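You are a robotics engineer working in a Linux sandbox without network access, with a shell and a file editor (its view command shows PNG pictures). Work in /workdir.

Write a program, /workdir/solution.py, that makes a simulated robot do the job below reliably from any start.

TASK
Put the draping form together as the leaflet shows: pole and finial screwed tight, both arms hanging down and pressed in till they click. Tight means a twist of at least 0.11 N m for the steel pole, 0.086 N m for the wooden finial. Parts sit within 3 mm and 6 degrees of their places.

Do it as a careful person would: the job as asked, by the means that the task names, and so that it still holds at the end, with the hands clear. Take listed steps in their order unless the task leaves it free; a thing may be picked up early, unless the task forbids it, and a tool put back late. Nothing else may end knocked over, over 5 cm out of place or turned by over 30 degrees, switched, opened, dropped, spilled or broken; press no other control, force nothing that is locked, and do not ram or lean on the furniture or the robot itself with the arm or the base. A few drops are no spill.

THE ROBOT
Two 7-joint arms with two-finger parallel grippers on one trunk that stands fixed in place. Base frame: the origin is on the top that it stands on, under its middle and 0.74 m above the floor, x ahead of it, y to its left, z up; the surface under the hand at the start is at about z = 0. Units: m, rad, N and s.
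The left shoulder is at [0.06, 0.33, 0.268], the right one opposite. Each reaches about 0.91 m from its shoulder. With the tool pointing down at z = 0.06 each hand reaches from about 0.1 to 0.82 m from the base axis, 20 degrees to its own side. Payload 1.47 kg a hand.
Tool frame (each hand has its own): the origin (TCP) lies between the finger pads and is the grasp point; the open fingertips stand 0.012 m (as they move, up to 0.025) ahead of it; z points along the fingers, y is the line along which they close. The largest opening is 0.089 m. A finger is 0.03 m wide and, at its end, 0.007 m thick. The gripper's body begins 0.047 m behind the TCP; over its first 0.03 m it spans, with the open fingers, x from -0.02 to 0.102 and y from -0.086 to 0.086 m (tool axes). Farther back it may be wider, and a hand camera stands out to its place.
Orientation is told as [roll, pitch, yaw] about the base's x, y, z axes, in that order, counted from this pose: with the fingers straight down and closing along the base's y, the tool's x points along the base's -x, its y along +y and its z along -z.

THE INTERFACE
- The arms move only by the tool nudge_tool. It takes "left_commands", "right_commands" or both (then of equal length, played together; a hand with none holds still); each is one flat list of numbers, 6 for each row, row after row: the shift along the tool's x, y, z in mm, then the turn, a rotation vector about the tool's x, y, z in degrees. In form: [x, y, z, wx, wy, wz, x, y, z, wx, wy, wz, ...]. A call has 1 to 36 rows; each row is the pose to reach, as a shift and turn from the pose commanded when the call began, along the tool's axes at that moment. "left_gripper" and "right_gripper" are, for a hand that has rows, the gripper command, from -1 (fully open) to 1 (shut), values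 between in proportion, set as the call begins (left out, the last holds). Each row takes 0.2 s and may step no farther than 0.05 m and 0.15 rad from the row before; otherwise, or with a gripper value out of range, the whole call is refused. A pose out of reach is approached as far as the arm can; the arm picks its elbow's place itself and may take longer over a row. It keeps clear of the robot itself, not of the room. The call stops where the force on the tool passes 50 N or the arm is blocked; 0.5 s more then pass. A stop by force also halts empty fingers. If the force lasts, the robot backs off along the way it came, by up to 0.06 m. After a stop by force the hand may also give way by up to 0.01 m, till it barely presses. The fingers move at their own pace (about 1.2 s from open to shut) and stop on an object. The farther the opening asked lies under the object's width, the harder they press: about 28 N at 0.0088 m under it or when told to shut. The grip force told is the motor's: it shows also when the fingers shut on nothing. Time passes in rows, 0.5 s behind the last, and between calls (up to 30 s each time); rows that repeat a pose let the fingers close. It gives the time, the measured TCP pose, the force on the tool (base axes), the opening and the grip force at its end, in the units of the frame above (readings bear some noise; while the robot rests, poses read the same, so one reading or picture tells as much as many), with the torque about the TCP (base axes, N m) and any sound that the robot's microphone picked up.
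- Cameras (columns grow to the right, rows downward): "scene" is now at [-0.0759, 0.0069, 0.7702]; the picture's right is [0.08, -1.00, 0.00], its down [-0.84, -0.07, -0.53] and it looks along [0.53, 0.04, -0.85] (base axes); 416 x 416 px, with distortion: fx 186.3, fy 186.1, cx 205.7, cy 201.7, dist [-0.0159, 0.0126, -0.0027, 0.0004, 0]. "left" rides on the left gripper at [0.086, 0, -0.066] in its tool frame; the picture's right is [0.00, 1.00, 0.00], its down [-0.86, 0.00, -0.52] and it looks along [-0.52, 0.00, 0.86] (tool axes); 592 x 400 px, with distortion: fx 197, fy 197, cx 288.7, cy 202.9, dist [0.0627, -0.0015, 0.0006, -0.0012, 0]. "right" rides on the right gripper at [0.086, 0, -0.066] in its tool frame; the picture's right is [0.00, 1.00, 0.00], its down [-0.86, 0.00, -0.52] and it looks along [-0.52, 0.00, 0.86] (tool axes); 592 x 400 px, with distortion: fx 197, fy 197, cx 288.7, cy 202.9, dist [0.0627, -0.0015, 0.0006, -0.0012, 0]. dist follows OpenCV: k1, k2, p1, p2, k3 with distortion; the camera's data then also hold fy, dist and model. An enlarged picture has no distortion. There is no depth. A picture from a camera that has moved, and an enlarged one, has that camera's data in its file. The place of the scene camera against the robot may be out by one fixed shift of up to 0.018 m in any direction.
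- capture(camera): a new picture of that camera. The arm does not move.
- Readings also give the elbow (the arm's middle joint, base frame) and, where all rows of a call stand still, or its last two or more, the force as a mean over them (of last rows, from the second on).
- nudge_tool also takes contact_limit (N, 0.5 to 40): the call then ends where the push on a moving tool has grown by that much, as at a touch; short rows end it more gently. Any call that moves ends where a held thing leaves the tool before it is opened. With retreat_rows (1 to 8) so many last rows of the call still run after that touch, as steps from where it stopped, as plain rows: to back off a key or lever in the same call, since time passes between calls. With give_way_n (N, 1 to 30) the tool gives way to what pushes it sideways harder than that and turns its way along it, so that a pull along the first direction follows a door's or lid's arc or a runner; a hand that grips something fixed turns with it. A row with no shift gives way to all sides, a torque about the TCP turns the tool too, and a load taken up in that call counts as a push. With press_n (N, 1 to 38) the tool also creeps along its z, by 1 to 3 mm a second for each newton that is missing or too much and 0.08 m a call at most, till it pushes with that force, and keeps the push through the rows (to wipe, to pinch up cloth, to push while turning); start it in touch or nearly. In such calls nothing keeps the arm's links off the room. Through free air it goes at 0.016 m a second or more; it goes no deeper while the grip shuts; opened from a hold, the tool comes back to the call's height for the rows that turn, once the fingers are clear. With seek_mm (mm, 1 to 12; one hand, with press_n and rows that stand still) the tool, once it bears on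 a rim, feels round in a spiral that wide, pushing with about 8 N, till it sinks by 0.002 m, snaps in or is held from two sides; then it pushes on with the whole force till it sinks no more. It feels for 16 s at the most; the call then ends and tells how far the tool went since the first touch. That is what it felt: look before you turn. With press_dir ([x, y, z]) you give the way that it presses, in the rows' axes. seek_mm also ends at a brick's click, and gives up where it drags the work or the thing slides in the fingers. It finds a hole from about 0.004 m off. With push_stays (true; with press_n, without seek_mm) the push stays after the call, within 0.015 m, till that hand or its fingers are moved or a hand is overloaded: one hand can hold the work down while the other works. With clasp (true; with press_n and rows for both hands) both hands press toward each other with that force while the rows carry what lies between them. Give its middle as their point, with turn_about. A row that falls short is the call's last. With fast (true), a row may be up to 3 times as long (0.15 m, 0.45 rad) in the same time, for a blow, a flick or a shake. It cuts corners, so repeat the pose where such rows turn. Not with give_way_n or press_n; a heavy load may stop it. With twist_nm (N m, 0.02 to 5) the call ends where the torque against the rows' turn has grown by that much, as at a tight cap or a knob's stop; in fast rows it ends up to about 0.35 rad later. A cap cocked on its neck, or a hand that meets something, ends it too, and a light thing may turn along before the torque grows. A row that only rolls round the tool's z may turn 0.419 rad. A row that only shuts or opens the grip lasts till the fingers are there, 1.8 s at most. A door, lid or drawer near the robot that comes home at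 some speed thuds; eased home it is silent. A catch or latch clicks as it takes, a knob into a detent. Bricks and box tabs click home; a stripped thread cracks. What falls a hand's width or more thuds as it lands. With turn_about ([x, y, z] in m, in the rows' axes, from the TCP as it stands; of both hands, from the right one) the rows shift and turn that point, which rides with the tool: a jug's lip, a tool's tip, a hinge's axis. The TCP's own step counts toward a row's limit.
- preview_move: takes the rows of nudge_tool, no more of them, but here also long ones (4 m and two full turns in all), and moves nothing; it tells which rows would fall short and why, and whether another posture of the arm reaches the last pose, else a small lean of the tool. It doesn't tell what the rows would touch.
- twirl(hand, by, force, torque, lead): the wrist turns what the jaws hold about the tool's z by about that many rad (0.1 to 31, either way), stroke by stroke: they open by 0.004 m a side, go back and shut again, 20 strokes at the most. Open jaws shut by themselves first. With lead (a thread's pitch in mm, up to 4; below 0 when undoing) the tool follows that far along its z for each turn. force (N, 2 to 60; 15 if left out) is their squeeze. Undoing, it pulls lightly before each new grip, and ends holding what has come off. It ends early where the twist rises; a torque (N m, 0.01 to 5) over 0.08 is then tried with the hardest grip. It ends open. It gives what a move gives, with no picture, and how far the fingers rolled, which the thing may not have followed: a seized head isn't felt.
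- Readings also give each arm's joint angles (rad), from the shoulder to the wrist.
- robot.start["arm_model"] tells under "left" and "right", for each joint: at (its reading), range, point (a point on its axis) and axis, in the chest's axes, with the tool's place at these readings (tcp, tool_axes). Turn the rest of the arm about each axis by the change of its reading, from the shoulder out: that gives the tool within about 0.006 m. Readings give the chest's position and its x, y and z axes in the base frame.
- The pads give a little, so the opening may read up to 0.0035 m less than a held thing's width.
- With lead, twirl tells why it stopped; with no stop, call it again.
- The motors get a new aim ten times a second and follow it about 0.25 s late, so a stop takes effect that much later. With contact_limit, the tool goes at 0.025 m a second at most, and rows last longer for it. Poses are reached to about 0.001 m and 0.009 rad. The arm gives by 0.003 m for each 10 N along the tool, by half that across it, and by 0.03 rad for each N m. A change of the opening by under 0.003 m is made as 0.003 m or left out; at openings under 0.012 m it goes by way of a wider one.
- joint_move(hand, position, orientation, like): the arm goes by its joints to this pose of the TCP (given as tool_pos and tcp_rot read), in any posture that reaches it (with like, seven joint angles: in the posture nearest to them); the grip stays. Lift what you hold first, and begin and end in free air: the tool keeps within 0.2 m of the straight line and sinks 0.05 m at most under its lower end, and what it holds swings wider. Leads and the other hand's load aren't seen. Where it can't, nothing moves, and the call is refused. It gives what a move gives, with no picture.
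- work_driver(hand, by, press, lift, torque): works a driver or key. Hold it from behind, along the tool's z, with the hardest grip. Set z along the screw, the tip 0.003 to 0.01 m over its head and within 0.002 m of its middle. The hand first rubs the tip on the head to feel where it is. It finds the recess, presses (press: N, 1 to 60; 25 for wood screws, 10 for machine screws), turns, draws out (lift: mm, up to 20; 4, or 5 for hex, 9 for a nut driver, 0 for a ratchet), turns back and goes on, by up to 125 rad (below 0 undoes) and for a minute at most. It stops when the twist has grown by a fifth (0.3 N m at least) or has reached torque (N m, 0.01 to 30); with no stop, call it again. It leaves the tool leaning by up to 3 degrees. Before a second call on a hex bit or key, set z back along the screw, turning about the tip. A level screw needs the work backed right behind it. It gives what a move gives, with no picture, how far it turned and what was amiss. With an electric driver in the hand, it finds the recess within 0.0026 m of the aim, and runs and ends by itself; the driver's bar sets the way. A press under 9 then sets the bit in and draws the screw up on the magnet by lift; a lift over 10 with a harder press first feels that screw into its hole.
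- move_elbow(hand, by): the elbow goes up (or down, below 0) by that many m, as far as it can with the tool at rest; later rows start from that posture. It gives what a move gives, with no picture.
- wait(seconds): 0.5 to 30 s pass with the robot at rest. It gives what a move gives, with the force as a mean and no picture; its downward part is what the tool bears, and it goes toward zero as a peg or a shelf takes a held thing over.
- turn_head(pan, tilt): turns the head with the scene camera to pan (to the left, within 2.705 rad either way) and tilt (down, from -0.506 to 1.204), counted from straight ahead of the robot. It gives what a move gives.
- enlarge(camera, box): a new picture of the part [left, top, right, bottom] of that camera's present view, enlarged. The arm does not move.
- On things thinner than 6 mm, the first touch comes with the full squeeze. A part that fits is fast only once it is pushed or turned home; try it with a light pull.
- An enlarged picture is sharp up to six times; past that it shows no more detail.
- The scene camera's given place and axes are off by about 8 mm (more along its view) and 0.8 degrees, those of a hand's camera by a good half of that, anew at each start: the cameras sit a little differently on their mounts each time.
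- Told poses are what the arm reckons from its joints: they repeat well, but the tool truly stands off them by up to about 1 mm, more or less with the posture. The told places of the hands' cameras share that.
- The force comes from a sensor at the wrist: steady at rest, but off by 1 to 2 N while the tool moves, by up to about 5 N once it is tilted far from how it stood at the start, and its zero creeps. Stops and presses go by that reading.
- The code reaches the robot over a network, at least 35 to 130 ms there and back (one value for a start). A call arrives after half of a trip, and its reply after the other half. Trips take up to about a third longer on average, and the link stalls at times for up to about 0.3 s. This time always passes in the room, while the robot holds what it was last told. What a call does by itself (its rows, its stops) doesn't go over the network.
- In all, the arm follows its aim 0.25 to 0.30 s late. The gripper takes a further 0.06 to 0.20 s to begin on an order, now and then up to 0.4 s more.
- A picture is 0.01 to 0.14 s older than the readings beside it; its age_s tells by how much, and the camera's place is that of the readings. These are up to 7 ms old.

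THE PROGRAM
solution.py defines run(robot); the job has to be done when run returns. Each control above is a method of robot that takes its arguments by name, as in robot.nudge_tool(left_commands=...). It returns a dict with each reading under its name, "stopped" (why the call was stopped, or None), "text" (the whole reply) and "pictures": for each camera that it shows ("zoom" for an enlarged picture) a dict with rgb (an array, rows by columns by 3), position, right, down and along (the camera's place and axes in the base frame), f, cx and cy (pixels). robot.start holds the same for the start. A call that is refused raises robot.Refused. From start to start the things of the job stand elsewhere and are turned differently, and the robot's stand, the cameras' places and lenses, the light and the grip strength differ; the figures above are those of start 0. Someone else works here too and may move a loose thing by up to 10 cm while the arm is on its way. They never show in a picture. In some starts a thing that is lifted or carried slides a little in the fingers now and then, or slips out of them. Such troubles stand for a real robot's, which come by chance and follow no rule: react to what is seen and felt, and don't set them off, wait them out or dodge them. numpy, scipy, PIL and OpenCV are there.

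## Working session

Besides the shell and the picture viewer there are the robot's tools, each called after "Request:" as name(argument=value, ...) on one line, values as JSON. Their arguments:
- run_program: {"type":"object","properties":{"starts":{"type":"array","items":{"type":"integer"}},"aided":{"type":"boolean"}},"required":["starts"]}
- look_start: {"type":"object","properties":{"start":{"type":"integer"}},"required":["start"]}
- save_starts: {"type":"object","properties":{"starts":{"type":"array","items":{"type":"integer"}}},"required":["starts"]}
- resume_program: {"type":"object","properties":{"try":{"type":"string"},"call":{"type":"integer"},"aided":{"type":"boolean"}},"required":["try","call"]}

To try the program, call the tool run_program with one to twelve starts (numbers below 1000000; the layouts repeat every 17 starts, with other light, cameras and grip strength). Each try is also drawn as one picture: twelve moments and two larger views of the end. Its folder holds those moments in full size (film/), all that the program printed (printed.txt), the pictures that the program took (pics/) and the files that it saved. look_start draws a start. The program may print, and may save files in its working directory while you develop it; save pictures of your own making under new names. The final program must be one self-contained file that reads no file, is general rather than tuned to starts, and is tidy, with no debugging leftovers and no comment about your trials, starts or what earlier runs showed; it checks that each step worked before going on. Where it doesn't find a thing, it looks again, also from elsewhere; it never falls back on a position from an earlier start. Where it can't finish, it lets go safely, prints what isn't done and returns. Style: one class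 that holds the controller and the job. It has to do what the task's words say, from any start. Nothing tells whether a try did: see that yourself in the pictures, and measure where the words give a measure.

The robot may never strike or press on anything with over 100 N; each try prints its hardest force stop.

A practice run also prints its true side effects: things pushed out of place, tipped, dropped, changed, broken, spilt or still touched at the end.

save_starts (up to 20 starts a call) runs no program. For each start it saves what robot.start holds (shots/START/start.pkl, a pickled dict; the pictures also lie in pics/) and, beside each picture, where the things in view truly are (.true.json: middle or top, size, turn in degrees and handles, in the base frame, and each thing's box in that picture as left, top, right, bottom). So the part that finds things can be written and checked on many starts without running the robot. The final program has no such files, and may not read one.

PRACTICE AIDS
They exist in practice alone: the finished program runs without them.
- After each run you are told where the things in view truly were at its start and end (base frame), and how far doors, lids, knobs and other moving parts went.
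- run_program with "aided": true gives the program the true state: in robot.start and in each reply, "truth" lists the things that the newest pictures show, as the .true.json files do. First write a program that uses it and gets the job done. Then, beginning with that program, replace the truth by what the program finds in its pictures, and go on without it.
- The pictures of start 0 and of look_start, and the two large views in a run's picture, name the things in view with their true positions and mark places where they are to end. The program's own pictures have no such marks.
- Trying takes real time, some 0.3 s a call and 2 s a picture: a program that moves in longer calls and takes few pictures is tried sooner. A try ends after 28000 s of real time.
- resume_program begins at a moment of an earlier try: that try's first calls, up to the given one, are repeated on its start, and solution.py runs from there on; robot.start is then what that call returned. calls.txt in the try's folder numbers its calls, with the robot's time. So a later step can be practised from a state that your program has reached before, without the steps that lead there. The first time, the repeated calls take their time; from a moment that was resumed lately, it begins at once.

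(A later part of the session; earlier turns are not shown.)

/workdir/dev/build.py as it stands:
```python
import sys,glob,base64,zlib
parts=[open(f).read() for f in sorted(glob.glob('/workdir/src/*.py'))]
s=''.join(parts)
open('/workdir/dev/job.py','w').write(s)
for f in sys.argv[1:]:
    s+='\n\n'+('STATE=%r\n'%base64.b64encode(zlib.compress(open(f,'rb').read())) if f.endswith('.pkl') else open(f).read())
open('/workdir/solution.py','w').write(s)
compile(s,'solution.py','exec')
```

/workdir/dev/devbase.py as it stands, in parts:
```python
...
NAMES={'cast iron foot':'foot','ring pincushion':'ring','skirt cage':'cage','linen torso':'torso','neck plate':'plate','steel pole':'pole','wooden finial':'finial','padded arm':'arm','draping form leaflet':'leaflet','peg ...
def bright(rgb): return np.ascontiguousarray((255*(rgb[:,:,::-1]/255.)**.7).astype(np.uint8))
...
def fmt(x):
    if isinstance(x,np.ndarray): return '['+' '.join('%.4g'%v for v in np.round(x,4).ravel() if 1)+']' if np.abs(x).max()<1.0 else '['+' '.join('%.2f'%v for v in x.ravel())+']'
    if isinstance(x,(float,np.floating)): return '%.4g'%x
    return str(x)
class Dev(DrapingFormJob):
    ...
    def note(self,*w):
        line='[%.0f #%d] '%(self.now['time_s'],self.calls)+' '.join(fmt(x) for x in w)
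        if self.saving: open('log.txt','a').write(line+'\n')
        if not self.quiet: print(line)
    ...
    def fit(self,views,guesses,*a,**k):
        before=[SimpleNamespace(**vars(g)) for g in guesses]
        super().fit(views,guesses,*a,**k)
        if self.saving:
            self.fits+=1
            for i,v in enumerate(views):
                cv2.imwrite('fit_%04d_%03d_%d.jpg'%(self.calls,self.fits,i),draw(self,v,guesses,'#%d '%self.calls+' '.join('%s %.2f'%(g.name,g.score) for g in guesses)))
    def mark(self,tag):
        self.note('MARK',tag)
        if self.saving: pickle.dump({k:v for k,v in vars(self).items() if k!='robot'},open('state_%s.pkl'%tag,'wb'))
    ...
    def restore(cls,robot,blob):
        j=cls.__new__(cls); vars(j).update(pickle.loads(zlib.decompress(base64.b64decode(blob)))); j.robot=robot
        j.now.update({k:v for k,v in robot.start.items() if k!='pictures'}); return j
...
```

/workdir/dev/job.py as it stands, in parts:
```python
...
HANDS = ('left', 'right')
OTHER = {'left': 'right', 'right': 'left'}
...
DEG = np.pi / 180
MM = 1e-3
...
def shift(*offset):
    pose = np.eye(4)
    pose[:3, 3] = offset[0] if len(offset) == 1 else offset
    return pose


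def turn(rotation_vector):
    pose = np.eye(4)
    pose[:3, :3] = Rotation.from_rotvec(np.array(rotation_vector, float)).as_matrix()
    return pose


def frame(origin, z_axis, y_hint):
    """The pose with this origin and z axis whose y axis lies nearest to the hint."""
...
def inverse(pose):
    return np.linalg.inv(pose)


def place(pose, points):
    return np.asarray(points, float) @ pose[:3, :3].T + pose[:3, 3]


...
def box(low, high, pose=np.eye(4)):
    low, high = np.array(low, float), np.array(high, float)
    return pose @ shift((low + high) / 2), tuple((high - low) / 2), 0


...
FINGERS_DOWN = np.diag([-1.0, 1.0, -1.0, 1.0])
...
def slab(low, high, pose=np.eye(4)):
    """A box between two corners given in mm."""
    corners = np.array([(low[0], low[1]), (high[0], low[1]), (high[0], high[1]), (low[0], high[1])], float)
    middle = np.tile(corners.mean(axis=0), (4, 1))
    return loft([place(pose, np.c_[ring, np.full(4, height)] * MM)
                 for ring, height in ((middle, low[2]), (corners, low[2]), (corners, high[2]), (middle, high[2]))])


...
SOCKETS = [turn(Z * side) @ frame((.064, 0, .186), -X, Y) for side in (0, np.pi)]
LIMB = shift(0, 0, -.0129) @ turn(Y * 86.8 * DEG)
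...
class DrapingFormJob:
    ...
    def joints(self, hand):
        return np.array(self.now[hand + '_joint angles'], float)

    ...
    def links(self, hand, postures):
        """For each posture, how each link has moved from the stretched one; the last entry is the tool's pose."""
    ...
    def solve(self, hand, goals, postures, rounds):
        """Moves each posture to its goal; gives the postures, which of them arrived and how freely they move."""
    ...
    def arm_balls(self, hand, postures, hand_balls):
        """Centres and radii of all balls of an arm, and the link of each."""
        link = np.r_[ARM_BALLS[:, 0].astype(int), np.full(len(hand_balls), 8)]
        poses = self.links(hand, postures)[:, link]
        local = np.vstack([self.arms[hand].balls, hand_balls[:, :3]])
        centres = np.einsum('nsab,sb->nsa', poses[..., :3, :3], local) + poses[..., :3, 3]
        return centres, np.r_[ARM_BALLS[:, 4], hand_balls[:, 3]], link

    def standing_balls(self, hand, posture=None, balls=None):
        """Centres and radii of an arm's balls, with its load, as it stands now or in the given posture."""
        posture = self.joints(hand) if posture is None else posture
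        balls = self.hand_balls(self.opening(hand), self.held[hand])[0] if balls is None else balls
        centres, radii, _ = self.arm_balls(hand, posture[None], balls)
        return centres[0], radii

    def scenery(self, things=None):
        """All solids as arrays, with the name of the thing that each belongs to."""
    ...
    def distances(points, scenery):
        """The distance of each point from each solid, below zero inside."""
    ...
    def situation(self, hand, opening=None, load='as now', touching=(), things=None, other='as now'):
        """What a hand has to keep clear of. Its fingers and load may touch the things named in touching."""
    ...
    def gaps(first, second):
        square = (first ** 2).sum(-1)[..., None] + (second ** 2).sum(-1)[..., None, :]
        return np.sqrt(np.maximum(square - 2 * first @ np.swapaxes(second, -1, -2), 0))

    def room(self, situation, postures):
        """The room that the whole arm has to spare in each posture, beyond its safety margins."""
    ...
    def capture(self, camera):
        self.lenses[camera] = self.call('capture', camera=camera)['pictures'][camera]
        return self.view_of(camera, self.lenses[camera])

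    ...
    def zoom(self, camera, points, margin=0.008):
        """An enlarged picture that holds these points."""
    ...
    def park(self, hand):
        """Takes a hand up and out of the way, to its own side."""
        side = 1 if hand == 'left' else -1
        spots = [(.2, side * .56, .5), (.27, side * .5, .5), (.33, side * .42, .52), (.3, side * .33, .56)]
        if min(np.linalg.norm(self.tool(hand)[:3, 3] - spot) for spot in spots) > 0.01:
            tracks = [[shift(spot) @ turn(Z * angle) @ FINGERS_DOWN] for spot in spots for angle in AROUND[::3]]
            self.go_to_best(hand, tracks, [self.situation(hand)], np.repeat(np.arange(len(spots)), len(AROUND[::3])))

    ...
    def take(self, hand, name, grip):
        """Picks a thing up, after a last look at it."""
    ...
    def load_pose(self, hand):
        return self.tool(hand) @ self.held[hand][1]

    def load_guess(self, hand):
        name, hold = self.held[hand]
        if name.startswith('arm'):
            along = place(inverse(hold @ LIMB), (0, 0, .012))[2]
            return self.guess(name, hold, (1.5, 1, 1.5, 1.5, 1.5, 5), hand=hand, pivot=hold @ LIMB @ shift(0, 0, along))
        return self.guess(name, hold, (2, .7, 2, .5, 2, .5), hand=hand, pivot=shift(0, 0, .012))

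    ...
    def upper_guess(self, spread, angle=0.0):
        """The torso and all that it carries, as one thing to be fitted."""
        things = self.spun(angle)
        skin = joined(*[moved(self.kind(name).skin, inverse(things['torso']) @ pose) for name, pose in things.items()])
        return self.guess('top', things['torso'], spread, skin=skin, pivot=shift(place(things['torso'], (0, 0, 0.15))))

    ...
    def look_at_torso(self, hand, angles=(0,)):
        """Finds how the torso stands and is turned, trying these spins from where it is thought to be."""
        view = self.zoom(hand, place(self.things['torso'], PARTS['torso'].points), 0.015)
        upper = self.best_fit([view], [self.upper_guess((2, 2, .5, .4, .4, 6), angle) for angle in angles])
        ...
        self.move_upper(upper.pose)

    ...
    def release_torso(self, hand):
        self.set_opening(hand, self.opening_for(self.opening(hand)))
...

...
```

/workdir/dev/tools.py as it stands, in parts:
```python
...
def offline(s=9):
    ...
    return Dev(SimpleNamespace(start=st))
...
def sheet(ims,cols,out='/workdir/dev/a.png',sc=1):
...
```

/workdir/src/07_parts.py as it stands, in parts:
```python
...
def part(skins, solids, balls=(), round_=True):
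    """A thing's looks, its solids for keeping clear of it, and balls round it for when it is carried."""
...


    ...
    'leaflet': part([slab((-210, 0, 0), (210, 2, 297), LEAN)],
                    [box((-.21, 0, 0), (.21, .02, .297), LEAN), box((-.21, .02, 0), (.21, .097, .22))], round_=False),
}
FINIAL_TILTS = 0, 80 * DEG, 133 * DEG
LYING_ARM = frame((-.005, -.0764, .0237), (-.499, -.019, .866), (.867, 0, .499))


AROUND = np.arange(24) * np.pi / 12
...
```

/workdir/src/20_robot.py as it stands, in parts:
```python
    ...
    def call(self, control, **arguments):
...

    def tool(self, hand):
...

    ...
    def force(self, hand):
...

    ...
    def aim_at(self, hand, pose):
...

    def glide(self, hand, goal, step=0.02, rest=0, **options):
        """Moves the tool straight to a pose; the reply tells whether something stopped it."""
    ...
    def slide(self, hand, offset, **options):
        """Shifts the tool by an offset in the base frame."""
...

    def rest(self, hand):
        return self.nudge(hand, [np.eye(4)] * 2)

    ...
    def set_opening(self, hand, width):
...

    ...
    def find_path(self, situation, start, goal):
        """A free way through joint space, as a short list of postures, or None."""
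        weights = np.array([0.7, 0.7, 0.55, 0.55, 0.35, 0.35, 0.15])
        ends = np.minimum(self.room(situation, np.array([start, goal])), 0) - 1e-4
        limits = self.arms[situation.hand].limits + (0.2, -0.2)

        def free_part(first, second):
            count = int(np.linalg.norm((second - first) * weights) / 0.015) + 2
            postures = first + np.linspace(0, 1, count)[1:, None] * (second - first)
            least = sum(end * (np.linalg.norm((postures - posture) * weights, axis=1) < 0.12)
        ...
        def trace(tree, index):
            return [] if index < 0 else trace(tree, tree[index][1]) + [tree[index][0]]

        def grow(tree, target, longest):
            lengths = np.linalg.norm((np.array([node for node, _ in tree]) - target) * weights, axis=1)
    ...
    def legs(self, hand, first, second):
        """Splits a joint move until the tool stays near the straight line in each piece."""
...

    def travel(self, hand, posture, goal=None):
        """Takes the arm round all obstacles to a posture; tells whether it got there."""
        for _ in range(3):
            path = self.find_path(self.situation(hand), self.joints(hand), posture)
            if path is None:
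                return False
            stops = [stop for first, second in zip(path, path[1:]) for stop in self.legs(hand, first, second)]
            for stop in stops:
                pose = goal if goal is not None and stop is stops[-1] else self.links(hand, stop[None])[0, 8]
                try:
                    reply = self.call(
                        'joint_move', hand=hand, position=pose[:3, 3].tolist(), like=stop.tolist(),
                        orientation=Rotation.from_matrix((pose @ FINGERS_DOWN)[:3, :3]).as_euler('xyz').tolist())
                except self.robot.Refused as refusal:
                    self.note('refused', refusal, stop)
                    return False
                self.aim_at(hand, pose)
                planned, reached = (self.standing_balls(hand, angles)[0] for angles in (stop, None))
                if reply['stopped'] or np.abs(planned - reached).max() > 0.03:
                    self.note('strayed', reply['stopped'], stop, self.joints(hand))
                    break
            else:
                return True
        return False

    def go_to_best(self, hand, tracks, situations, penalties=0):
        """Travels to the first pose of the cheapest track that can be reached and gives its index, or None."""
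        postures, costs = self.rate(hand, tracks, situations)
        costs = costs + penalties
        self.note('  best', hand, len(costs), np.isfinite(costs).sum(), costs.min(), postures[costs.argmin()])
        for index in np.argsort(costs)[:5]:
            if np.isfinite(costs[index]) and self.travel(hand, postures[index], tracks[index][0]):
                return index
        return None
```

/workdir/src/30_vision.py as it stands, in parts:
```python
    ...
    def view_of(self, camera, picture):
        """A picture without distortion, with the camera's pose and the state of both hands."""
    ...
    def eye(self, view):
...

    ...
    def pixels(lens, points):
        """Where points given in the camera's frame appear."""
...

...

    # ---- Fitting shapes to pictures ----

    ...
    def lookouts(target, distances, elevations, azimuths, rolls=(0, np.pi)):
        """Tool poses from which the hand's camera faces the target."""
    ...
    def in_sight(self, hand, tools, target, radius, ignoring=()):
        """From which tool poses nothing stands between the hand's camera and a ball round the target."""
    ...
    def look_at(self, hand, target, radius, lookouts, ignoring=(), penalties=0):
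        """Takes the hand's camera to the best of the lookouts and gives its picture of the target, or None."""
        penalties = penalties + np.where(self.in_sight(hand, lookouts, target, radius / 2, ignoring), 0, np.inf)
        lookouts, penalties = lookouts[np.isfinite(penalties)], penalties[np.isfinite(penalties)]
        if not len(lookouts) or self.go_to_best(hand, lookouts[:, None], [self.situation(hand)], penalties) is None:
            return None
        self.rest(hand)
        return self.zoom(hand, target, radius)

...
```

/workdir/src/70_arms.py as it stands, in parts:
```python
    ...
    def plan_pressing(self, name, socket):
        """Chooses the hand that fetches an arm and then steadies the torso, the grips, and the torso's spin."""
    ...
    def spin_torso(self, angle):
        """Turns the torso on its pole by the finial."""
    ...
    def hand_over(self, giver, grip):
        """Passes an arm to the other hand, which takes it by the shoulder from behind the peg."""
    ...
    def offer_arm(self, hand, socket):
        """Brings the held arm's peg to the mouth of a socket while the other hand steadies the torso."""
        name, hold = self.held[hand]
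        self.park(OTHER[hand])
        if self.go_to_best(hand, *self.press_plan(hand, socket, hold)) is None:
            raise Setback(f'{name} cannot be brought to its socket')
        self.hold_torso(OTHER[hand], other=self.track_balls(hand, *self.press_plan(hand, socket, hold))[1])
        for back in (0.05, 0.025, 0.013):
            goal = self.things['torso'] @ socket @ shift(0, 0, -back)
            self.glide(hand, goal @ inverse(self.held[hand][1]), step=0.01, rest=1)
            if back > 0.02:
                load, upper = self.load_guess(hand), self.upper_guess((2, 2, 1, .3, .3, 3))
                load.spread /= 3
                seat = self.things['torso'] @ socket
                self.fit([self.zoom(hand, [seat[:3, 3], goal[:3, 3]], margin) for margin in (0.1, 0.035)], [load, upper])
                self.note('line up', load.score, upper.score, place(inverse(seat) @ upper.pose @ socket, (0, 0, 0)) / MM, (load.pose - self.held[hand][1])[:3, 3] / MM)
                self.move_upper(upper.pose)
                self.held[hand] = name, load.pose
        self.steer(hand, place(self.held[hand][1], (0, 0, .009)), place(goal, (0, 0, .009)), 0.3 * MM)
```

```bash
cd /workdir; python3 - <<'EOF'
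p='src/20_robot.py'; s=open(p).read()
s=s.replace('''    def rest(self, hand):
''','''    def slide_both(self, offsets):
        """Shifts both tools at once, each by a small offset in the base frame."""
        reply = self.call('nudge_tool', **{
            hand + '_commands': np.r_[offset @ self.aims[hand][:3, :3] / MM, 0, 0, 0].tolist() * 2
            for hand, offset in offsets.items()})
        for hand, offset in offsets.items():
            self.aims[hand] = shift(offset) @ self.aims[hand]
        return reply

    def rest(self, hand):
''')
open(p,'w').write(s)
s=open('src/70_arms.py').read()
s=s.replace('''                load, upper = self.load_guess(hand), self.upper_guess((2, 2, 1, .3, .3, 3))
                load.spread /= 3
                seat = self.things['torso'] @ socket
                self.fit([self.zoom(hand, [seat[:3, 3], goal[:3, 3]], margin) for margin in (0.1, 0.035)], [load, upper])
''','''                load, upper = self.load_guess(hand), self.upper_guess((2, 2, 1, .3, .3, 3))
                seat, mount = self.things['torso'] @ socket, self.mounts[OTHER[hand]]
                points = np.array([seat[:3, 3], goal[:3, 3]])
                self.fit([self.zoom(hand, points, 0.04), self.zoom(OTHER[hand], [*points, place(goal @ LIMB, (0, 0, -.15))], 0.03)],
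                         [load, upper], camera=OTHER[hand])
                self.mounts[OTHER[hand]] = mount
''')
s+='''
    def squeeze(self, hand, seat, most):
        """Pushes along a socket's axis while the other hand pushes back, till the catch snaps; tells whether it did."""
        backer, way = OTHER[hand], seat[:3, 2]
        unloaded = {side: self.force(side) for side in HANDS}
        push = backing = 0.0
        snapped, gone = False, {side: np.zeros(3) for side in HANDS}
        pushes = []
        while not snapped and push < most and len(pushes) < 45 and not (len(pushes) > 5 and 8 < push < pushes[-5] + 1):
            steps = {hand: way * 0.9 * MM, backer: -way * np.clip(0.25 * (0.9 * push + 1.5 * (push > 2) - backing), -1, 1) * MM}
            snapped = self.heard(self.slide_both(steps), 'snap', 'click')
            gone = {side: gone[side] + steps[side] for side in HANDS}
            push, backing = (unloaded[hand] - self.force(hand)) @ way, (self.force(backer) - unloaded[backer]) @ way
            pushes.append(push)
            self.note('  squeeze', push, backing, gone[hand] @ way / MM, gone[backer] @ way / MM, (self.force(hand) - unloaded[hand]) @ seat[:3, :3], snapped)
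        for _ in range(4):
            if max(push, backing) > 2:
                self.slide_both({hand: -way * push * 0.25 * MM, backer: way * backing * 0.25 * MM})
                push, backing = (unloaded[hand] - self.force(hand)) @ way, (self.force(backer) - unloaded[backer]) @ way
                self.note('  relax', push, backing)
        return snapped

    @staticmethod
    def heard(reply, *sounds):
        return any(sound in line for line in reply['text'].splitlines() if line.startswith('heard') for sound in sounds)

    def mount_arm(self, name, socket):
        giver, pick, grip, angle = self.plan_pressing(name, socket)
        hand = OTHER[giver]
        if abs(angle) > 0.01:
            self.spin_torso(angle)
        self.take(giver, name, pick)
        self.hand_over(giver, grip)
        self.offer_arm(hand, socket)
        self.mark(name + '_offered')
        self.press_arm(hand, socket)

    def press_arm(self, hand, socket):
        name, giver = self.held[hand][0], OTHER[hand]
        seat = self.things['torso'] @ socket
        reply = self.slide(hand, seat[:3, :3] @ (0, 0, -.004) + seat[:3, 3] - self.load_pose(hand)[:3, 3], step=0.002, rest=1, contact_limit=3)
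        self.note('entered', reply['stopped'], (inverse(seat) @ self.load_pose(hand))[:3, 3] / MM, self.force(hand))
        snapped = self.squeeze(hand, seat, 32)
        self.note('pressed', snapped, (inverse(seat) @ self.load_pose(hand))[:3, 3] / MM)
        self.held[hand], self.things[name] = None, seat
        self.form.append(name)
        self.set_opening(hand, .048)
        self.glide(hand, self.aims[hand] @ shift(0, 0, -.07), rest=1)
        self.release_torso(giver)
        self.look_at_torso(giver)
'''
open('src/70_arms.py','w').write(s)
EOF
cat > dev/e6.py <<'EOF'
def run(robot):
    j=Dev.restore(robot,STATE)
    j.press_arm('left',SOCKETS[0]); j.mark('arm1')
    j.mount_arm('arm 2',SOCKETS[1]); j.mark('arm2')
    for h in HANDS: j.park(h)
    j.capture('scene')
EOF
python3 dev/build.py dev/devbase.py runs/019_start9/state_offered.pkl dev/e6.py
```

```text
(no output)
```

Request:
resume_program(try="019_start9", call=442, aided=true)

```text
start 9: the program crashed; ended at 889 s after 56 calls; force stops 0; side effects: form arm r is still touched; picture: runs/021_start9/film.png
truly, at the start (base frame, m): cast iron foot middle [0.316, -0.084, 0.022], turned -147.0 degrees; ring pincushion middle [0.362, 0.118, 0.012], turned -50.0 degrees; skirt cage middle [0.248, 0.269, 0.039], turned -77.0 degrees; linen torso middle [0.549, -0.103, 0.131], turned -72.0 degrees; neck plate middle [0.441, 0.003, 0.005], turned 30.0 degrees; steel pole middle [0.136, 0.173, 0.119], turned -47.0 degrees; wooden finial middle [0.287, 0.069, 0.015], turned 72.0 degrees; padded arm middle [0.458, -0.34, 0.016], turned 128.0 degrees; padded arm middle [0.389, -0.255, 0.016], turned 124.0 degrees; draping form leaflet middle [0.514, 0.303, 0.133], turned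 -69.0 degrees; peg block middle [0.157, 0.151, 0.015], turned -47.0 degrees
truly, at the end (base frame, m): cast iron foot middle [0.317, -0.085, 0.022], turned -149.0 degrees; ring pincushion middle [0.317, -0.084, 0.058], turned -117.0 degrees; skirt cage middle [0.316, -0.084, 0.131], turned -134.0 degrees; linen torso middle [0.316, -0.085, 0.302], turned -106.0 degrees; neck plate middle [0.318, -0.086, 0.42], turned -94.0 degrees; steel pole middle [0.317, -0.085, 0.133], turned -88.0 degrees; wooden finial middle [0.317, -0.086, 0.445], turned 81.0 degrees; padded arm middle [0.295, -0.158, 0.28], turned -16.0 degrees; padded arm middle [0.478, -0.298, 0.313], turned 130.0 degrees
.5 4.5 -1.134 [0.19 0.70 -4.90] False
[823 #449]   squeeze 7.208 5.808 5.4 -1.737 [-0.02 0.64 -7.21] False
[824 #450]   squeeze 8.688 6.96 6.3 -2.282 [0.18 1.28 -8.69] False
[825 #451]   squeeze 10.72 8.688 7.2 -2.871 [0.07 2.19 -10.72] False
[826 #452]   squeeze 12.31 9.264 8.1 -3.486 [0.27 2.44 -12.31] False
[827 #453]   squeeze 13.71 11.12 9 -4.314 [-0.23 1.92 -13.71] False
[828 #454]   squeeze 15.9 12.2 9.9 -4.994 [0.26 2.97 -15.90] False
[829 #455]   squeeze 16.63 13.55 10.8 -5.897 [0.26 3.70 -16.63] True
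[830 #456]   relax 8.276 6.076
[831 #457]   relax 4.644 3.303
[832 #458]   relax 2.517 1.119
[833 #459]   relax 0.716 0.3911
[833 #459] pressed True [-0.53 -0.07 -1.39]
[838 #464] upper 0.7849 277 [1.64 1.84 -0.10] [-0.6144 0.1822 -0.5994]
[838 #464] MARK arm1
[838 #464]   pressing right 2.876 1.967 -180 0 51
[838 #464]   best left 32 32 0.6933 [-0.37 -0.57 -0.35 1.70 -0.20 1.98 -1.53]
[846 #466]   best right 24 13 1.763 [0.28 -0.24 0.37 1.44 0.09 1.93 -2.18]
[850 #471] upper 0.7397 495 [-1.38 -0.62 0.07] [-0.2819 0.127 0.4117]
[866 #477] spun -180 [0.1 -0.8 0.1] [0.1 0.01 0.03]
[868 #480] upper 0.765 485 [-0.2585 -0.7682 -0.0116] [0.9649 0.048 0.0584]
[870 #481]   best right 2 1 0.6822 [-0.34 0.03 0.63 2.37 -0.13 1.08 -0.20]
[874 #485] close look arm 2 0.8511 199 [1.02 -0.65 0.06]
[875 #487] close look arm 2 0.8342 223 [-0.1751 -0.2473 0.0786]
[880 #490] closed arm 2 0.0233 23.9 [0.70 -0.60 2.80] [0.75 -0.05 -1.45]
[882 #491] lifted arm 2 0.0233 [-0.1 -0.6 -0.3]
[882 #492] load arm 2 0.8378 241 [0.6411 0.6354 -0.3567] [2.06 0.29 -0.79]
[882 #492]   hand over 42 [2.76 2.78 2.80 2.82]
[886 #495] load arm 2 0.8249 235 [-0.2766 0.1177 -0.124] [0.2469 -0.0747 -0.1298]
[887 #496]   best left 1 1 1.252 [0.51 0.89 0.11 1.56 2.31 1.69 -1.52]
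[889 #497] refused it found no way there; nothing moved [0.46 0.61 -0.06 1.32 2.26 2.00 -1.31]
Traceback (most recent call last):
  File "solution.py", line 1624, in run
    j.mount_arm('arm 2',SOCKETS[1]); j.mark('arm2')
    ~~~~~~~~~~~^^^^^^^^^^^^^^^^^^^^
  File "solution.py", line 1534, in mount_arm
    self.hand_over(giver, grip)
    ~~~~~~~~~~~~~~^^^^^^^^^^^^^
  File "solution.py", line 1462, in hand_over
    raise Setback(f'{name} cannot be handed over')
<run_path>.Setback: arm 2 cannot be handed over
```

```bash
cd /workdir; tail -3 runs/021_start9/calls.txt | cut -c1-400; grep -A22 '^#497 ' runs/021_start9/replies.txt | grep -E 'joint|tool_pos|^#' | cut -c1-300; cat > dev/t9.py <<'EOF'
exec(open('/workdir/dev/tools.py').read())
import re,ast
j=Dev.restore(SimpleNamespace(start={}),base64.b64encode(zlib.compress(open('runs/021_start9/state_arm1.pkl','rb').read())))
txt=open('runs/021_start9/replies.txt').read().split('#497 ')[1]
for l in txt.splitlines():
    k,_,v=l.partition(': ')
    if k in j.now and k!='text': j.now[k]=ast.literal_eval(v)
q0=j.joints('left'); q1=np.array([0.46,0.61,-0.06,1.32,2.26,2.00,-1.31]); q2=np.array([0.51,0.89,0.11,1.56,2.31,1.69,-1.52])
oc,orr=j.standing_balls('right')
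for t in np.r_[np.linspace(0,1,6),2]:
    q=q0+t*(q1-q0) if t<=1 else q2
    c,r=j.standing_balls('left',q); G=j.gaps(c,oc)-r[:,None]-orr
    print(t,j.links('left',q[None])[0,8,:3,3],G.min(),np.unravel_index(G.argmin(),G.shape),j.room(j.situation('left'),q[None]))
EOF
python3 dev/t9.py
```

```text
495 886.0 s enlarge
496 886.8 s nudge_tool
497 889.1 s joint_move
#497 joint_move {'hand': 'left', 'position': [0.46239653112805046, 0.17129291899215238, 0.5178869106553803], 'like': [0.04383756295692895, 0.018493705201790944, -0.20244857502348457, 1.5097859408810999, 1.0290674604688688, 1.9858767839431903, -1.4189720123733163], 'orientation': [0.5437407100411945,
left_tool_pos: [0.4623, 0.1706, 0.5172]
left_joint angles: [0.044, 0.021, -0.199, 1.504, 1.025, 1.99, -1.417]
right_tool_pos: [0.4794, -0.2997, 0.3266]
right_joint angles: [-0.363, -0.145, 0.241, 1.923, 0.344, 1.473, -0.552]
0.0 [0.4616 0.1703 0.5178] 0.3580195049989484 (np.int64(5), np.int64(5)) [0.026]
0.2 [0.473  0.0964 0.537 ] 0.34968081461279027 (np.int64(49), np.int64(42)) [0.0092]
0.4 [0.4799 0.033  0.5575] 0.2964254392915759 (np.int64(46), np.int64(42)) [0.0035]
0.6000000000000001 [ 0.4868 -0.019   0.5757] 0.25487431436037206 (np.int64(46), np.int64(29)) [0.0085]
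0.8 [ 0.4971 -0.0608  0.5873] 0.2179418739370156 (np.int64(46), np.int64(31)) [0.0237]
1.0 [ 0.5123 -0.0943  0.5879] 0.18951703592705163 (np.int64(47), np.int64(31)) [0.0348]
2.0 [ 0.5437 -0.2091  0.2889] 0.06600835234659626 (np.int64(52), np.int64(50)) [0.0304]
```

```bash
cd /workdir; cat >> dev/t9.py <<'EOF'
S=j.situation('left')
for t in np.r_[np.linspace(0,1,6),2]:
    q=q0+t*(q1-q0) if t<=1 else q2
    c,r,link=j.arm_balls('left',q[None],S.balls); c=c[0]
    D=j.distances(c,S.scenery)-r[:,None]; D[link<2]=9
    i,k=np.unravel_index(D.argmin(),D.shape)
    G=j.gaps(c,c)-r[:,None]-r; G[(link[:,None]-link)<3]=9; G[:,link>5]=9
    a,b=np.unravel_index(G.argmin(),G.shape)
    print(t,q,'scenery %.3f'%D.min(),link[i],S.scenery.names[k],k,'own %.3f'%G.min(),link[a],link[b],a,b,j.solve('left',j.links('left',q[None])[:,8],q[None],2)[2])
print(j.arms['left'].limits)
EOF
python3 dev/t9.py | tail -15; grep -h refused runs/*/log.txt runs/*/printed.txt | sort -u | head
```

```text
2.0 [ 0.5437 -0.2091  0.2889] 0.06600835234659626 (np.int64(52), np.int64(50)) [0.0304]
0.0 [ 0.044  0.021 -0.199  1.504  1.025  1.99  -1.417] scenery 0.046 6 room 4 own 0.039 8 5 32 19 [0.0971]
0.2 [ 0.1272  0.1388 -0.1712  1.4672  1.272   1.992  -1.3956] scenery 0.029 6 room 4 own 0.039 8 5 32 19 [0.0962]
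0.4 [ 0.2104  0.2566 -0.1434  1.4304  1.519   1.994  -1.3742] scenery 0.024 6 room 4 own 0.039 8 5 32 19 [0.0953]
0.6000000000000001 [ 0.2936  0.3744 -0.1156  1.3936  1.766   1.996  -1.3528] scenery 0.029 6 room 4 own 0.039 8 5 32 19 [0.0942]
0.8 [ 0.3768  0.4922 -0.0878  1.3568  2.013   1.998  -1.3314] scenery 0.044 6 room 4 own 0.040 8 5 32 19 [0.0924]
1.0 [ 0.46  0.61 -0.06  1.32  2.26  2.   -1.31] scenery 0.068 6 room 4 own 0.040 8 5 32 19 [0.0898]
2.0 [ 0.51  0.89  0.11  1.56  2.31  1.69 -1.52] scenery 0.050 5 arm 1 28 own 0.038 8 5 32 19 [0.1136]
[[-3.0543  3.0543]
 [-1.3     2.0595]
 [-3.0543  3.0543]
 [-0.0524  3.1591]
 [-3.0543  3.0543]
 [-1.6581  3.1067]
 [-3.0543  3.0543]]
[889 #497] refused it found no way there; nothing moved [0.46 0.61 -0.06 1.32 2.26 2.00 -1.31]
```

```bash
cd /workdir; python3 - <<'EOF'
p='src/20_robot.py'; s=open(p).read()
a=s.index("    def travel("); b=s.index("    def go_to_best(")
s=s[:a]+'''    def travel(self, hand, posture, goal=None):
        """Takes the arm round all obstacles to a posture; tells whether it got there."""
        for berth in (0.015, 0.04, 0, 0):
            situation = self.situation(hand)
            situation.scenery.roundings += berth
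            path = self.find_path(situation, self.joints(hand), posture)
            stops = [stop for first, second in zip(path, path[1:]) for stop in self.legs(hand, first, second)]
            if stops and all(self.swing(hand, stop, goal if stop is stops[-1] else None) for stop in stops):
                return True
        return False

    def swing(self, hand, posture, pose=None):
        """One joint move; tells whether the arm ended as planned."""
        pose = self.links(hand, posture[None])[0, 8] if pose is None else pose
        try:
            reply = self.call(
                'joint_move', hand=hand, position=pose[:3, 3].tolist(), like=posture.tolist(),
                orientation=Rotation.from_matrix((pose @ FINGERS_DOWN)[:3, :3]).as_euler('xyz').tolist())
        except self.robot.Refused as refusal:
            self.note('REFUSED', refusal, self.joints(hand), posture)
            return False
        self.aim_at(hand, pose)
        planned, reached = (self.standing_balls(hand, angles)[0] for angles in (posture, None))
        if reply['stopped'] or np.abs(planned - reached).max() > 0.03: self.note('STRAYED', reply['stopped'], posture, self.joints(hand))
        return not reply['stopped'] and np.abs(planned - reached).max() < 0.03

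'''+s[b:]
s=s.replace('''as a short list of postures, or None."""''','''as a short list of postures; empty if there is none."""''').replace('''        else:
            return None
        path = trace''','''        else:
            return []
        path = trace''')
open(p,'w').write(s)
p='src/07_parts.py'; s=open(p).read()
s=s.replace("""box((-.21, .02, 0), (.21, .097, .22))], round_=False),
""","""box((-.21, .02, 0), (.21, .097, .22))], round_=False),
    'unseen': part([slab((220, -900, 0), (900, 900, 280))],
                   [box((.22, -.9, 0), (.9, .9, .28)), box((.05, -.22, 0), (.9, .22, .28))]
                   + [box((.66, -2, 0), (2, 2, 2), turn(Z * angle * DEG)) for angle in (-30, 0, 30)]),
""")
open(p,'w').write(s)
p='src/30_vision.py'; s=open(p).read()
s=s.replace('''    # ---- Fitting shapes''','''    def panorama(self, camera, points, scale):
        """A picture that holds these points, enlarged by the scale and pieced together from as many tiles as that takes."""
        whole = self.capture(camera)
        size = np.array(whole.rgb.shape[1::-1])
        spots = self.pixels(whole.lens, place(inverse(self.eye(whole)), points))
        low, high = np.clip([spots.min(axis=0), spots.max(axis=0)], 0, size).astype(int)
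        lens = np.diag([scale, scale, 1.0]) @ (whole.lens - np.outer((*low, 0), Z))
        canvas = tuple(((high - low) * scale).astype(int).tolist())
        rgb = cv2.warpPerspective(whole.rgb, lens @ inverse(whole.lens), canvas)
        tile = (size / scale).astype(int)
        counts = np.ceil((high - low) / (tile - 3)).astype(int)
        for left in np.linspace(low[0], high[0] - tile[0], counts[0]):
            for top in np.linspace(low[1], high[1] - tile[1], counts[1]):
                corner = np.clip((left, top), 0, size - tile).astype(int)
                piece = self.view_of(camera, self.call(
                    'enlarge', camera=camera, box=np.r_[corner, corner + tile].tolist())['pictures']['zoom'])
                warp = lens @ whole.told[:3, :3].T @ piece.told[:3, :3] @ inverse(piece.lens)
                cv2.warpPerspective(piece.rgb, warp, canvas, rgb, borderMode=cv2.BORDER_TRANSPARENT)
        whole.rgb, whole.lens = rgb, lens
        return whole

    # ---- Fitting shapes''')
open(p,'w').write(s)
EOF
cat > dev/e7.py <<'EOF'
def run(robot):
    j=Dev(robot); j.quiet=True; j.things['unseen']=np.eye(4); D={'views':[],'truth':{}}
    def keep(tag,v):
        if v is None: print('none',tag); return
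        for t in j.now['truth']: D['truth'][(t['name'],tuple(t['centre']))]=t
        D['views'].append((tag,vars(v)))
    for h in HANDS: j.slide(h,Z*(.45-j.tool(h)[2,3]),step=.04)
    for h in HANDS: j.park(h)
    j.call('turn_head',pan=0,tilt=1.0)
    j.capture('scene'); keep('raw',j.capture('scene'))
    keep('scene',j.panorama('scene',[(x,y,z) for x in (-.03,.75) for y in (-.58,.58) for z in (0,.1)],3))
    for h,spots in (('left',[(.25,.32),(.42,.1),(.2,.08)]),('right',[(.2,-.15),(.45,-.25)])):
        j.park(OTHER[h])
        for s in spots:
            t=np.r_[s,0]; keep('sweep',j.look_at(h,t,.22,j.lookouts(t,(.48,.54),np.array([60,72,84])*DEG,AROUND),['unseen'],0)) if 0 else None
            L=j.lookouts(t,(.48,.54),np.array([62,74,86])*DEG,AROUND)
            if j.go_to_best(h,L[:,None],[j.situation(h)]) is None: print('no sweep',s); continue
            j.rest(h); keep('sweep',j.zoom(h,t,.25))
    for t in sorted(D['truth'].values(),key=lambda t:t['centre'][1]):
        n=NAMES[t['name']]; c=np.array(t['centre'])
        if n in('block',): continue
        for h in (HANDS if c[1]>0 else HANDS[::-1]):
            j.park(OTHER[h])
            r={'leaflet':.27,'torso':.16,'pole':.14,'arm':.12}.get(n,.09)
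            L=j.lookouts(c,(.4,.47),np.array([50,62,74,86])*DEG,AROUND)
            L=L[j.in_sight(h,L,c,.03,['unseen'])]
            if len(L) and j.go_to_best(h,L[:,None],[j.situation(h)]) is not None:
                j.rest(h); keep(n,j.zoom(h,c,r)); break
    D['start']={k:v for k,v in robot.start.items()}
    pickle.dump(D,open('data.pkl','wb'))
EOF
python3 dev/build.py dev/devbase.py dev/e7.py
```

```text
(no output)
```

Request:
run_program(starts=[17,21,23], aided=true)

```text
start 17: the program ran to its end; ended at 65 s after 63 calls; force stops 0; side effects: none; picture: runs/022_start17/film.png
truly, at the start (base frame, m): cast iron foot middle [0.277, -0.034, 0.022], turned -37.0 degrees; ring pincushion middle [0.385, 0.065, 0.012], turned -106.0 degrees; skirt cage middle [0.24, 0.32, 0.039], turned -46.0 degrees; linen torso middle [0.459, -0.081, 0.131], turned -43.0 degrees; neck plate middle [0.354, -0.226, 0.005], turned 175.0 degrees; steel pole middle [0.187, 0.171, 0.119], turned -71.0 degrees; wooden finial middle [0.177, 0.022, 0.013], turned -39.0 degrees; padded arm middle [0.563, -0.344, 0.016], turned 143.0 degrees; padded arm middle [0.511, -0.183, 0.016], turned 138.0 degrees; draping form leaflet middle [0.475, 0.36, 0.133], turned -72.0 degrees; peg block middle [0.197, 0.143, 0.015], turned -71.0 degrees
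truly, at the end (base frame, m): cast iron foot middle [0.277, -0.034, 0.022], turned -37.0 degrees; ring pincushion middle [0.385, 0.065, 0.012], turned -106.0 degrees; skirt cage middle [0.24, 0.32, 0.039], turned -46.0 degrees; linen torso middle [0.459, -0.081, 0.131], turned -43.0 degrees; neck plate middle [0.354, -0.226, 0.005], turned 175.0 degrees; steel pole middle [0.187, 0.171, 0.119], turned -71.0 degrees; wooden finial middle [0.177, 0.022, 0.013], turned -39.0 degrees; padded arm middle [0.563, -0.344, 0.016], turned 143.0 degrees; padded arm middle [0.511, -0.183, 0.016], turned 138.0 degrees; draping form leaflet middle [0.475, 0.36, 0.133], turned -72.0 degrees

start 21: the program ran to its end; ended at 35 s after 12 calls; force stops 0; side effects: none; picture: runs/022_start21/film.png
truly, at the start (base frame, m): cast iron foot middle [0.308, 0.157, 0.022], turned 129.0 degrees; ring pincushion middle [0.403, 0.336, 0.012], turned -118.0 degrees; skirt cage middle [0.438, 0.492, 0.039], turned -89.0 degrees; linen torso middle [0.399, -0.057, 0.131], turned 104.0 degrees; neck plate middle [0.17, 0.094, 0.005], turned 179.0 degrees; steel pole middle [0.269, 0.4, 0.119], turned -128.0 degrees; padded arm middle [0.149, -0.192, 0.016], turned 90.0 degrees; padded arm middle [0.238, -0.133, 0.016], turned 30.0 degrees; draping form leaflet middle [0.678, 0.25, 0.133], turned -114.0 degrees; peg block middle [0.251, 0.376, 0.015], turned -128.0 degrees
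truly, at the end (base frame, m): cast iron foot middle [0.308, 0.157, 0.022], turned 129.0 degrees; ring pincushion middle [0.403, 0.336, 0.012], turned -118.0 degrees; skirt cage middle [0.438, 0.492, 0.039], turned -89.0 degrees; linen torso middle [0.399, -0.057, 0.131], turned 104.0 degrees; neck plate middle [0.17, 0.094, 0.005], turned 179.0 degrees; steel pole middle [0.269, 0.4, 0.119], turned -128.0 degrees; padded arm middle [0.149, -0.192, 0.016], turned 90.0 degrees; padded arm middle [0.238, -0.133, 0.016], turned 30.0 degrees
no sweep (0.25, 0.32)
no sweep (0.42, 0.1)
no sweep (0.2, 0.08)
no sweep (0.2, -0.15)
no sweep (0.45, -0.25)

start 23: the program ran to its end; ended at 388 s after 52 calls; force stops 0; side effects: none; picture: runs/022_start23/film.png
truly, at the start (base frame, m): cast iron foot middle [0.176, 0.084, 0.022], turned -94.0 degrees; ring pincushion middle [0.377, 0.151, 0.012], turned -116.0 degrees; skirt cage middle [0.409, 0.381, 0.039], turned -135.0 degrees; linen torso middle [0.367, -0.108, 0.131], turned -105.0 degrees; neck plate middle [0.144, -0.045, 0.005], turned 148.0 degrees; steel pole middle [0.246, 0.294, 0.119], turned -137.0 degrees; wooden finial middle [0.187, 0.364, 0.013], turned -17.0 degrees; padded arm middle [0.112, -0.236, 0.016], turned 81.0 degrees; padded arm middle [0.185, -0.156, 0.016], turned 94.0 degrees; draping form leaflet middle [0.628, 0.2, 0.133], turned -114.0 degrees; peg block middle [0.224, 0.273, 0.015], turned -137.0 degrees
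truly, at the end (base frame, m): cast iron foot middle [0.176, 0.084, 0.022], turned -94.0 degrees; ring pincushion middle [0.377, 0.151, 0.012], turned -116.0 degrees; skirt cage middle [0.409, 0.381, 0.039], turned -135.0 degrees; linen torso middle [0.367, -0.108, 0.131], turned -105.0 degrees; neck plate middle [0.144, -0.045, 0.005], turned 148.0 degrees; steel pole middle [0.246, 0.294, 0.119], turned -137.0 degrees; wooden finial middle [0.187, 0.364, 0.013], turned -17.0 degrees; padded arm middle [0.112, -0.236, 0.016], turned 81.0 degrees; padded arm middle [0.185, -0.156, 0.016], turned 94.0 degrees; draping form leaflet middle [0.628, 0.2, 0.133], turned -114.0 degrees; peg block middle [0.224, 0.273, 0.015], turned -137.0 degrees
no sweep (0.25, 0.32)
no sweep (0.42, 0.1)
no sweep (0.2, 0.08)
```

```bash
cd /workdir; head -5 runs/022_start21/log.txt; cat > dev/t9.py <<'EOF'
exec(open('/workdir/dev/tools.py').read())
for s in range(17):
    j=offline(s); j.things['unseen']=np.eye(4); out=[]
    for h in HANDS:
        T=j.tool(h).copy(); T[2,3]=.45
        q=j.solve(h,T[None],j.joints(h)[None],40)[0]
        S=j.situation(h,other=None); c,r,link=j.arm_balls(h,q,S.balls); c=c[0]
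        D=j.distances(c,S.scenery)-r[:,None]; D[link<2]=9
        i,k=np.unravel_index(D.argmin(),D.shape)
        out.append('%s room %.3f link %d solid %d'%(fmt(j.tool(h)[:3,3]),j.room(S,q)[0],link[i],k))
    print(s,*out)
EOF
python3 dev/t9.py
```

```text
[3 #2]   best left 32 10 3.426 [1.01 -0.68 -0.61 1.54 -0.44 2.14 0.27]
[3 #2]   best right 32 14 3.05 [1.12 -0.73 -0.62 1.53 -0.49 2.18 -1.24]
[34 #12]   best right 32 13 2.966 [1.09 -0.71 -0.62 1.53 -0.47 2.16 -2.05]
[34 #12]   best left 288 97 0.6501 [1.15 -0.36 0.15 1.97 -0.44 2.21 2.44]
[34 #12]   best left 288 44 0.763 [1.45 -0.23 -0.01 1.93 -0.77 1.76 1.93]
0 [0.4245 0.1843 0.2993] room 0.008 link 2 solid 6 [0.3633 -0.1451 0.3368] room 0.017 link 2 solid 6
1 [0.385 0.3733 0.2927] room -0.039 link 2 solid 6 [0.4612 -0.0406 0.3461] room -0.035 link 2 solid 6
2 [0.4383 0.1464 0.2504] room -0.002 link 2 solid 6 [0.3532 -0.1691 0.3266] room 0.023 link 2 solid 6
3 [0.4474 0.1191 0.2545] room -0.024 link 2 solid 6 [0.4289 -0.2417 0.3354] room 0.031 link 2 solid 6
4 [0.3483 0.5381 0.3487] room -0.037 link 2 solid 6 [0.3871 0.0594 0.3172] room -0.004 link 2 solid 6
5 [0.479 0.1263 0.2694] room -0.046 link 2 solid 6 [0.4433 -0.2493 0.271] room 0.031 link 2 solid 6
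6 [0.3782 0.5447 0.3495] room -0.023 link 2 solid 6 [0.3887 0.0497 0.3442] room -0.006 link 2 solid 6
7 [0.4002 0.5004 0.2948] room -0.014 link 8 solid 9 [0.4965 0.0237 0.3046] room -0.030 link 2 solid 6
8 [0.373 0.4163 0.3301] room -0.043 link 2 solid 6 [0.4619 -0.0177 0.2886] room -0.037 link 2 solid 6
9 [0.3652 0.1418 0.3121] room -0.006 link 2 solid 6 [0.4359 -0.1563 0.2395] room 0.032 link 2 solid 6
10 [0.3902 0.0304 0.289] room -0.019 link 2 solid 6 [0.3719 -0.3773 0.329] room -0.024 link 2 solid 6
11 [0.4135 0.2069 0.3229] room 0.031 link 2 solid 6 [0.4355 -0.1567 0.3009] room 0.030 link 2 solid 6
12 [0.403 0.4018 0.3095] room -0.048 link 2 solid 6 [0.3903 0.0348 0.2933] room -0.008 link 2 solid 6
13 [0.412 0.3395 0.2712] room 0.020 link 2 solid 6 [0.5497 -0.3298 0.2716] room -0.058 link 8 solid 7
14 [0.3847 0.0737 0.3232] room -0.020 link 2 solid 6 [0.4336 -0.3107 0.2661] room 0.032 link 2 solid 6
15 [0.3605 0.1532 0.3337] room 0.024 link 2 solid 6 [0.348 -0.1794 0.3447] room 0.022 link 2 solid 6
16 [0.367 0.4973 0.3278] room -0.043 link 2 solid 6 [0.5033 0.0128 0.2471] room -0.031 link 2 solid 6
```

```bash
cd /workdir; cat > dev/t10.py <<'EOF'
exec(open('/workdir/dev/tools.py').read())
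D=pickle.load(open(sys.argv[1]+'/data.pkl','rb'))
print([(t,v['rgb'].shape) for t,v in D['views']])
V=[bright(v['rgb']) for t,v in D['views']]
cv2.imwrite('dev/b.png',V[1]); sheet(V[2:],4,sc=.7)
EOF
python3 dev/t10.py runs/022_start17
```

```text
[('raw', (416, 416, 3)), ('scene', (534, 1185, 3)), ('sweep', (399, 592, 3)), ('sweep', (399, 592, 3)), ('sweep', (399, 592, 3)), ('sweep', (399, 592, 3)), ('sweep', (399, 592, 3)), ('arm', (399, 592, 3)), ('plate', (399, 592, 3)), ('arm', (399, 592, 3)), ('torso', (399, 592, 3)), ('foot', (399, 592, 3)), ('finial', (399, 592, 3)), ('ring', (399, 592, 3)), ('pole', (399, 592, 3)), ('cage', (399, 592, 3)), ('leaflet', (399, 592, 3))]
```

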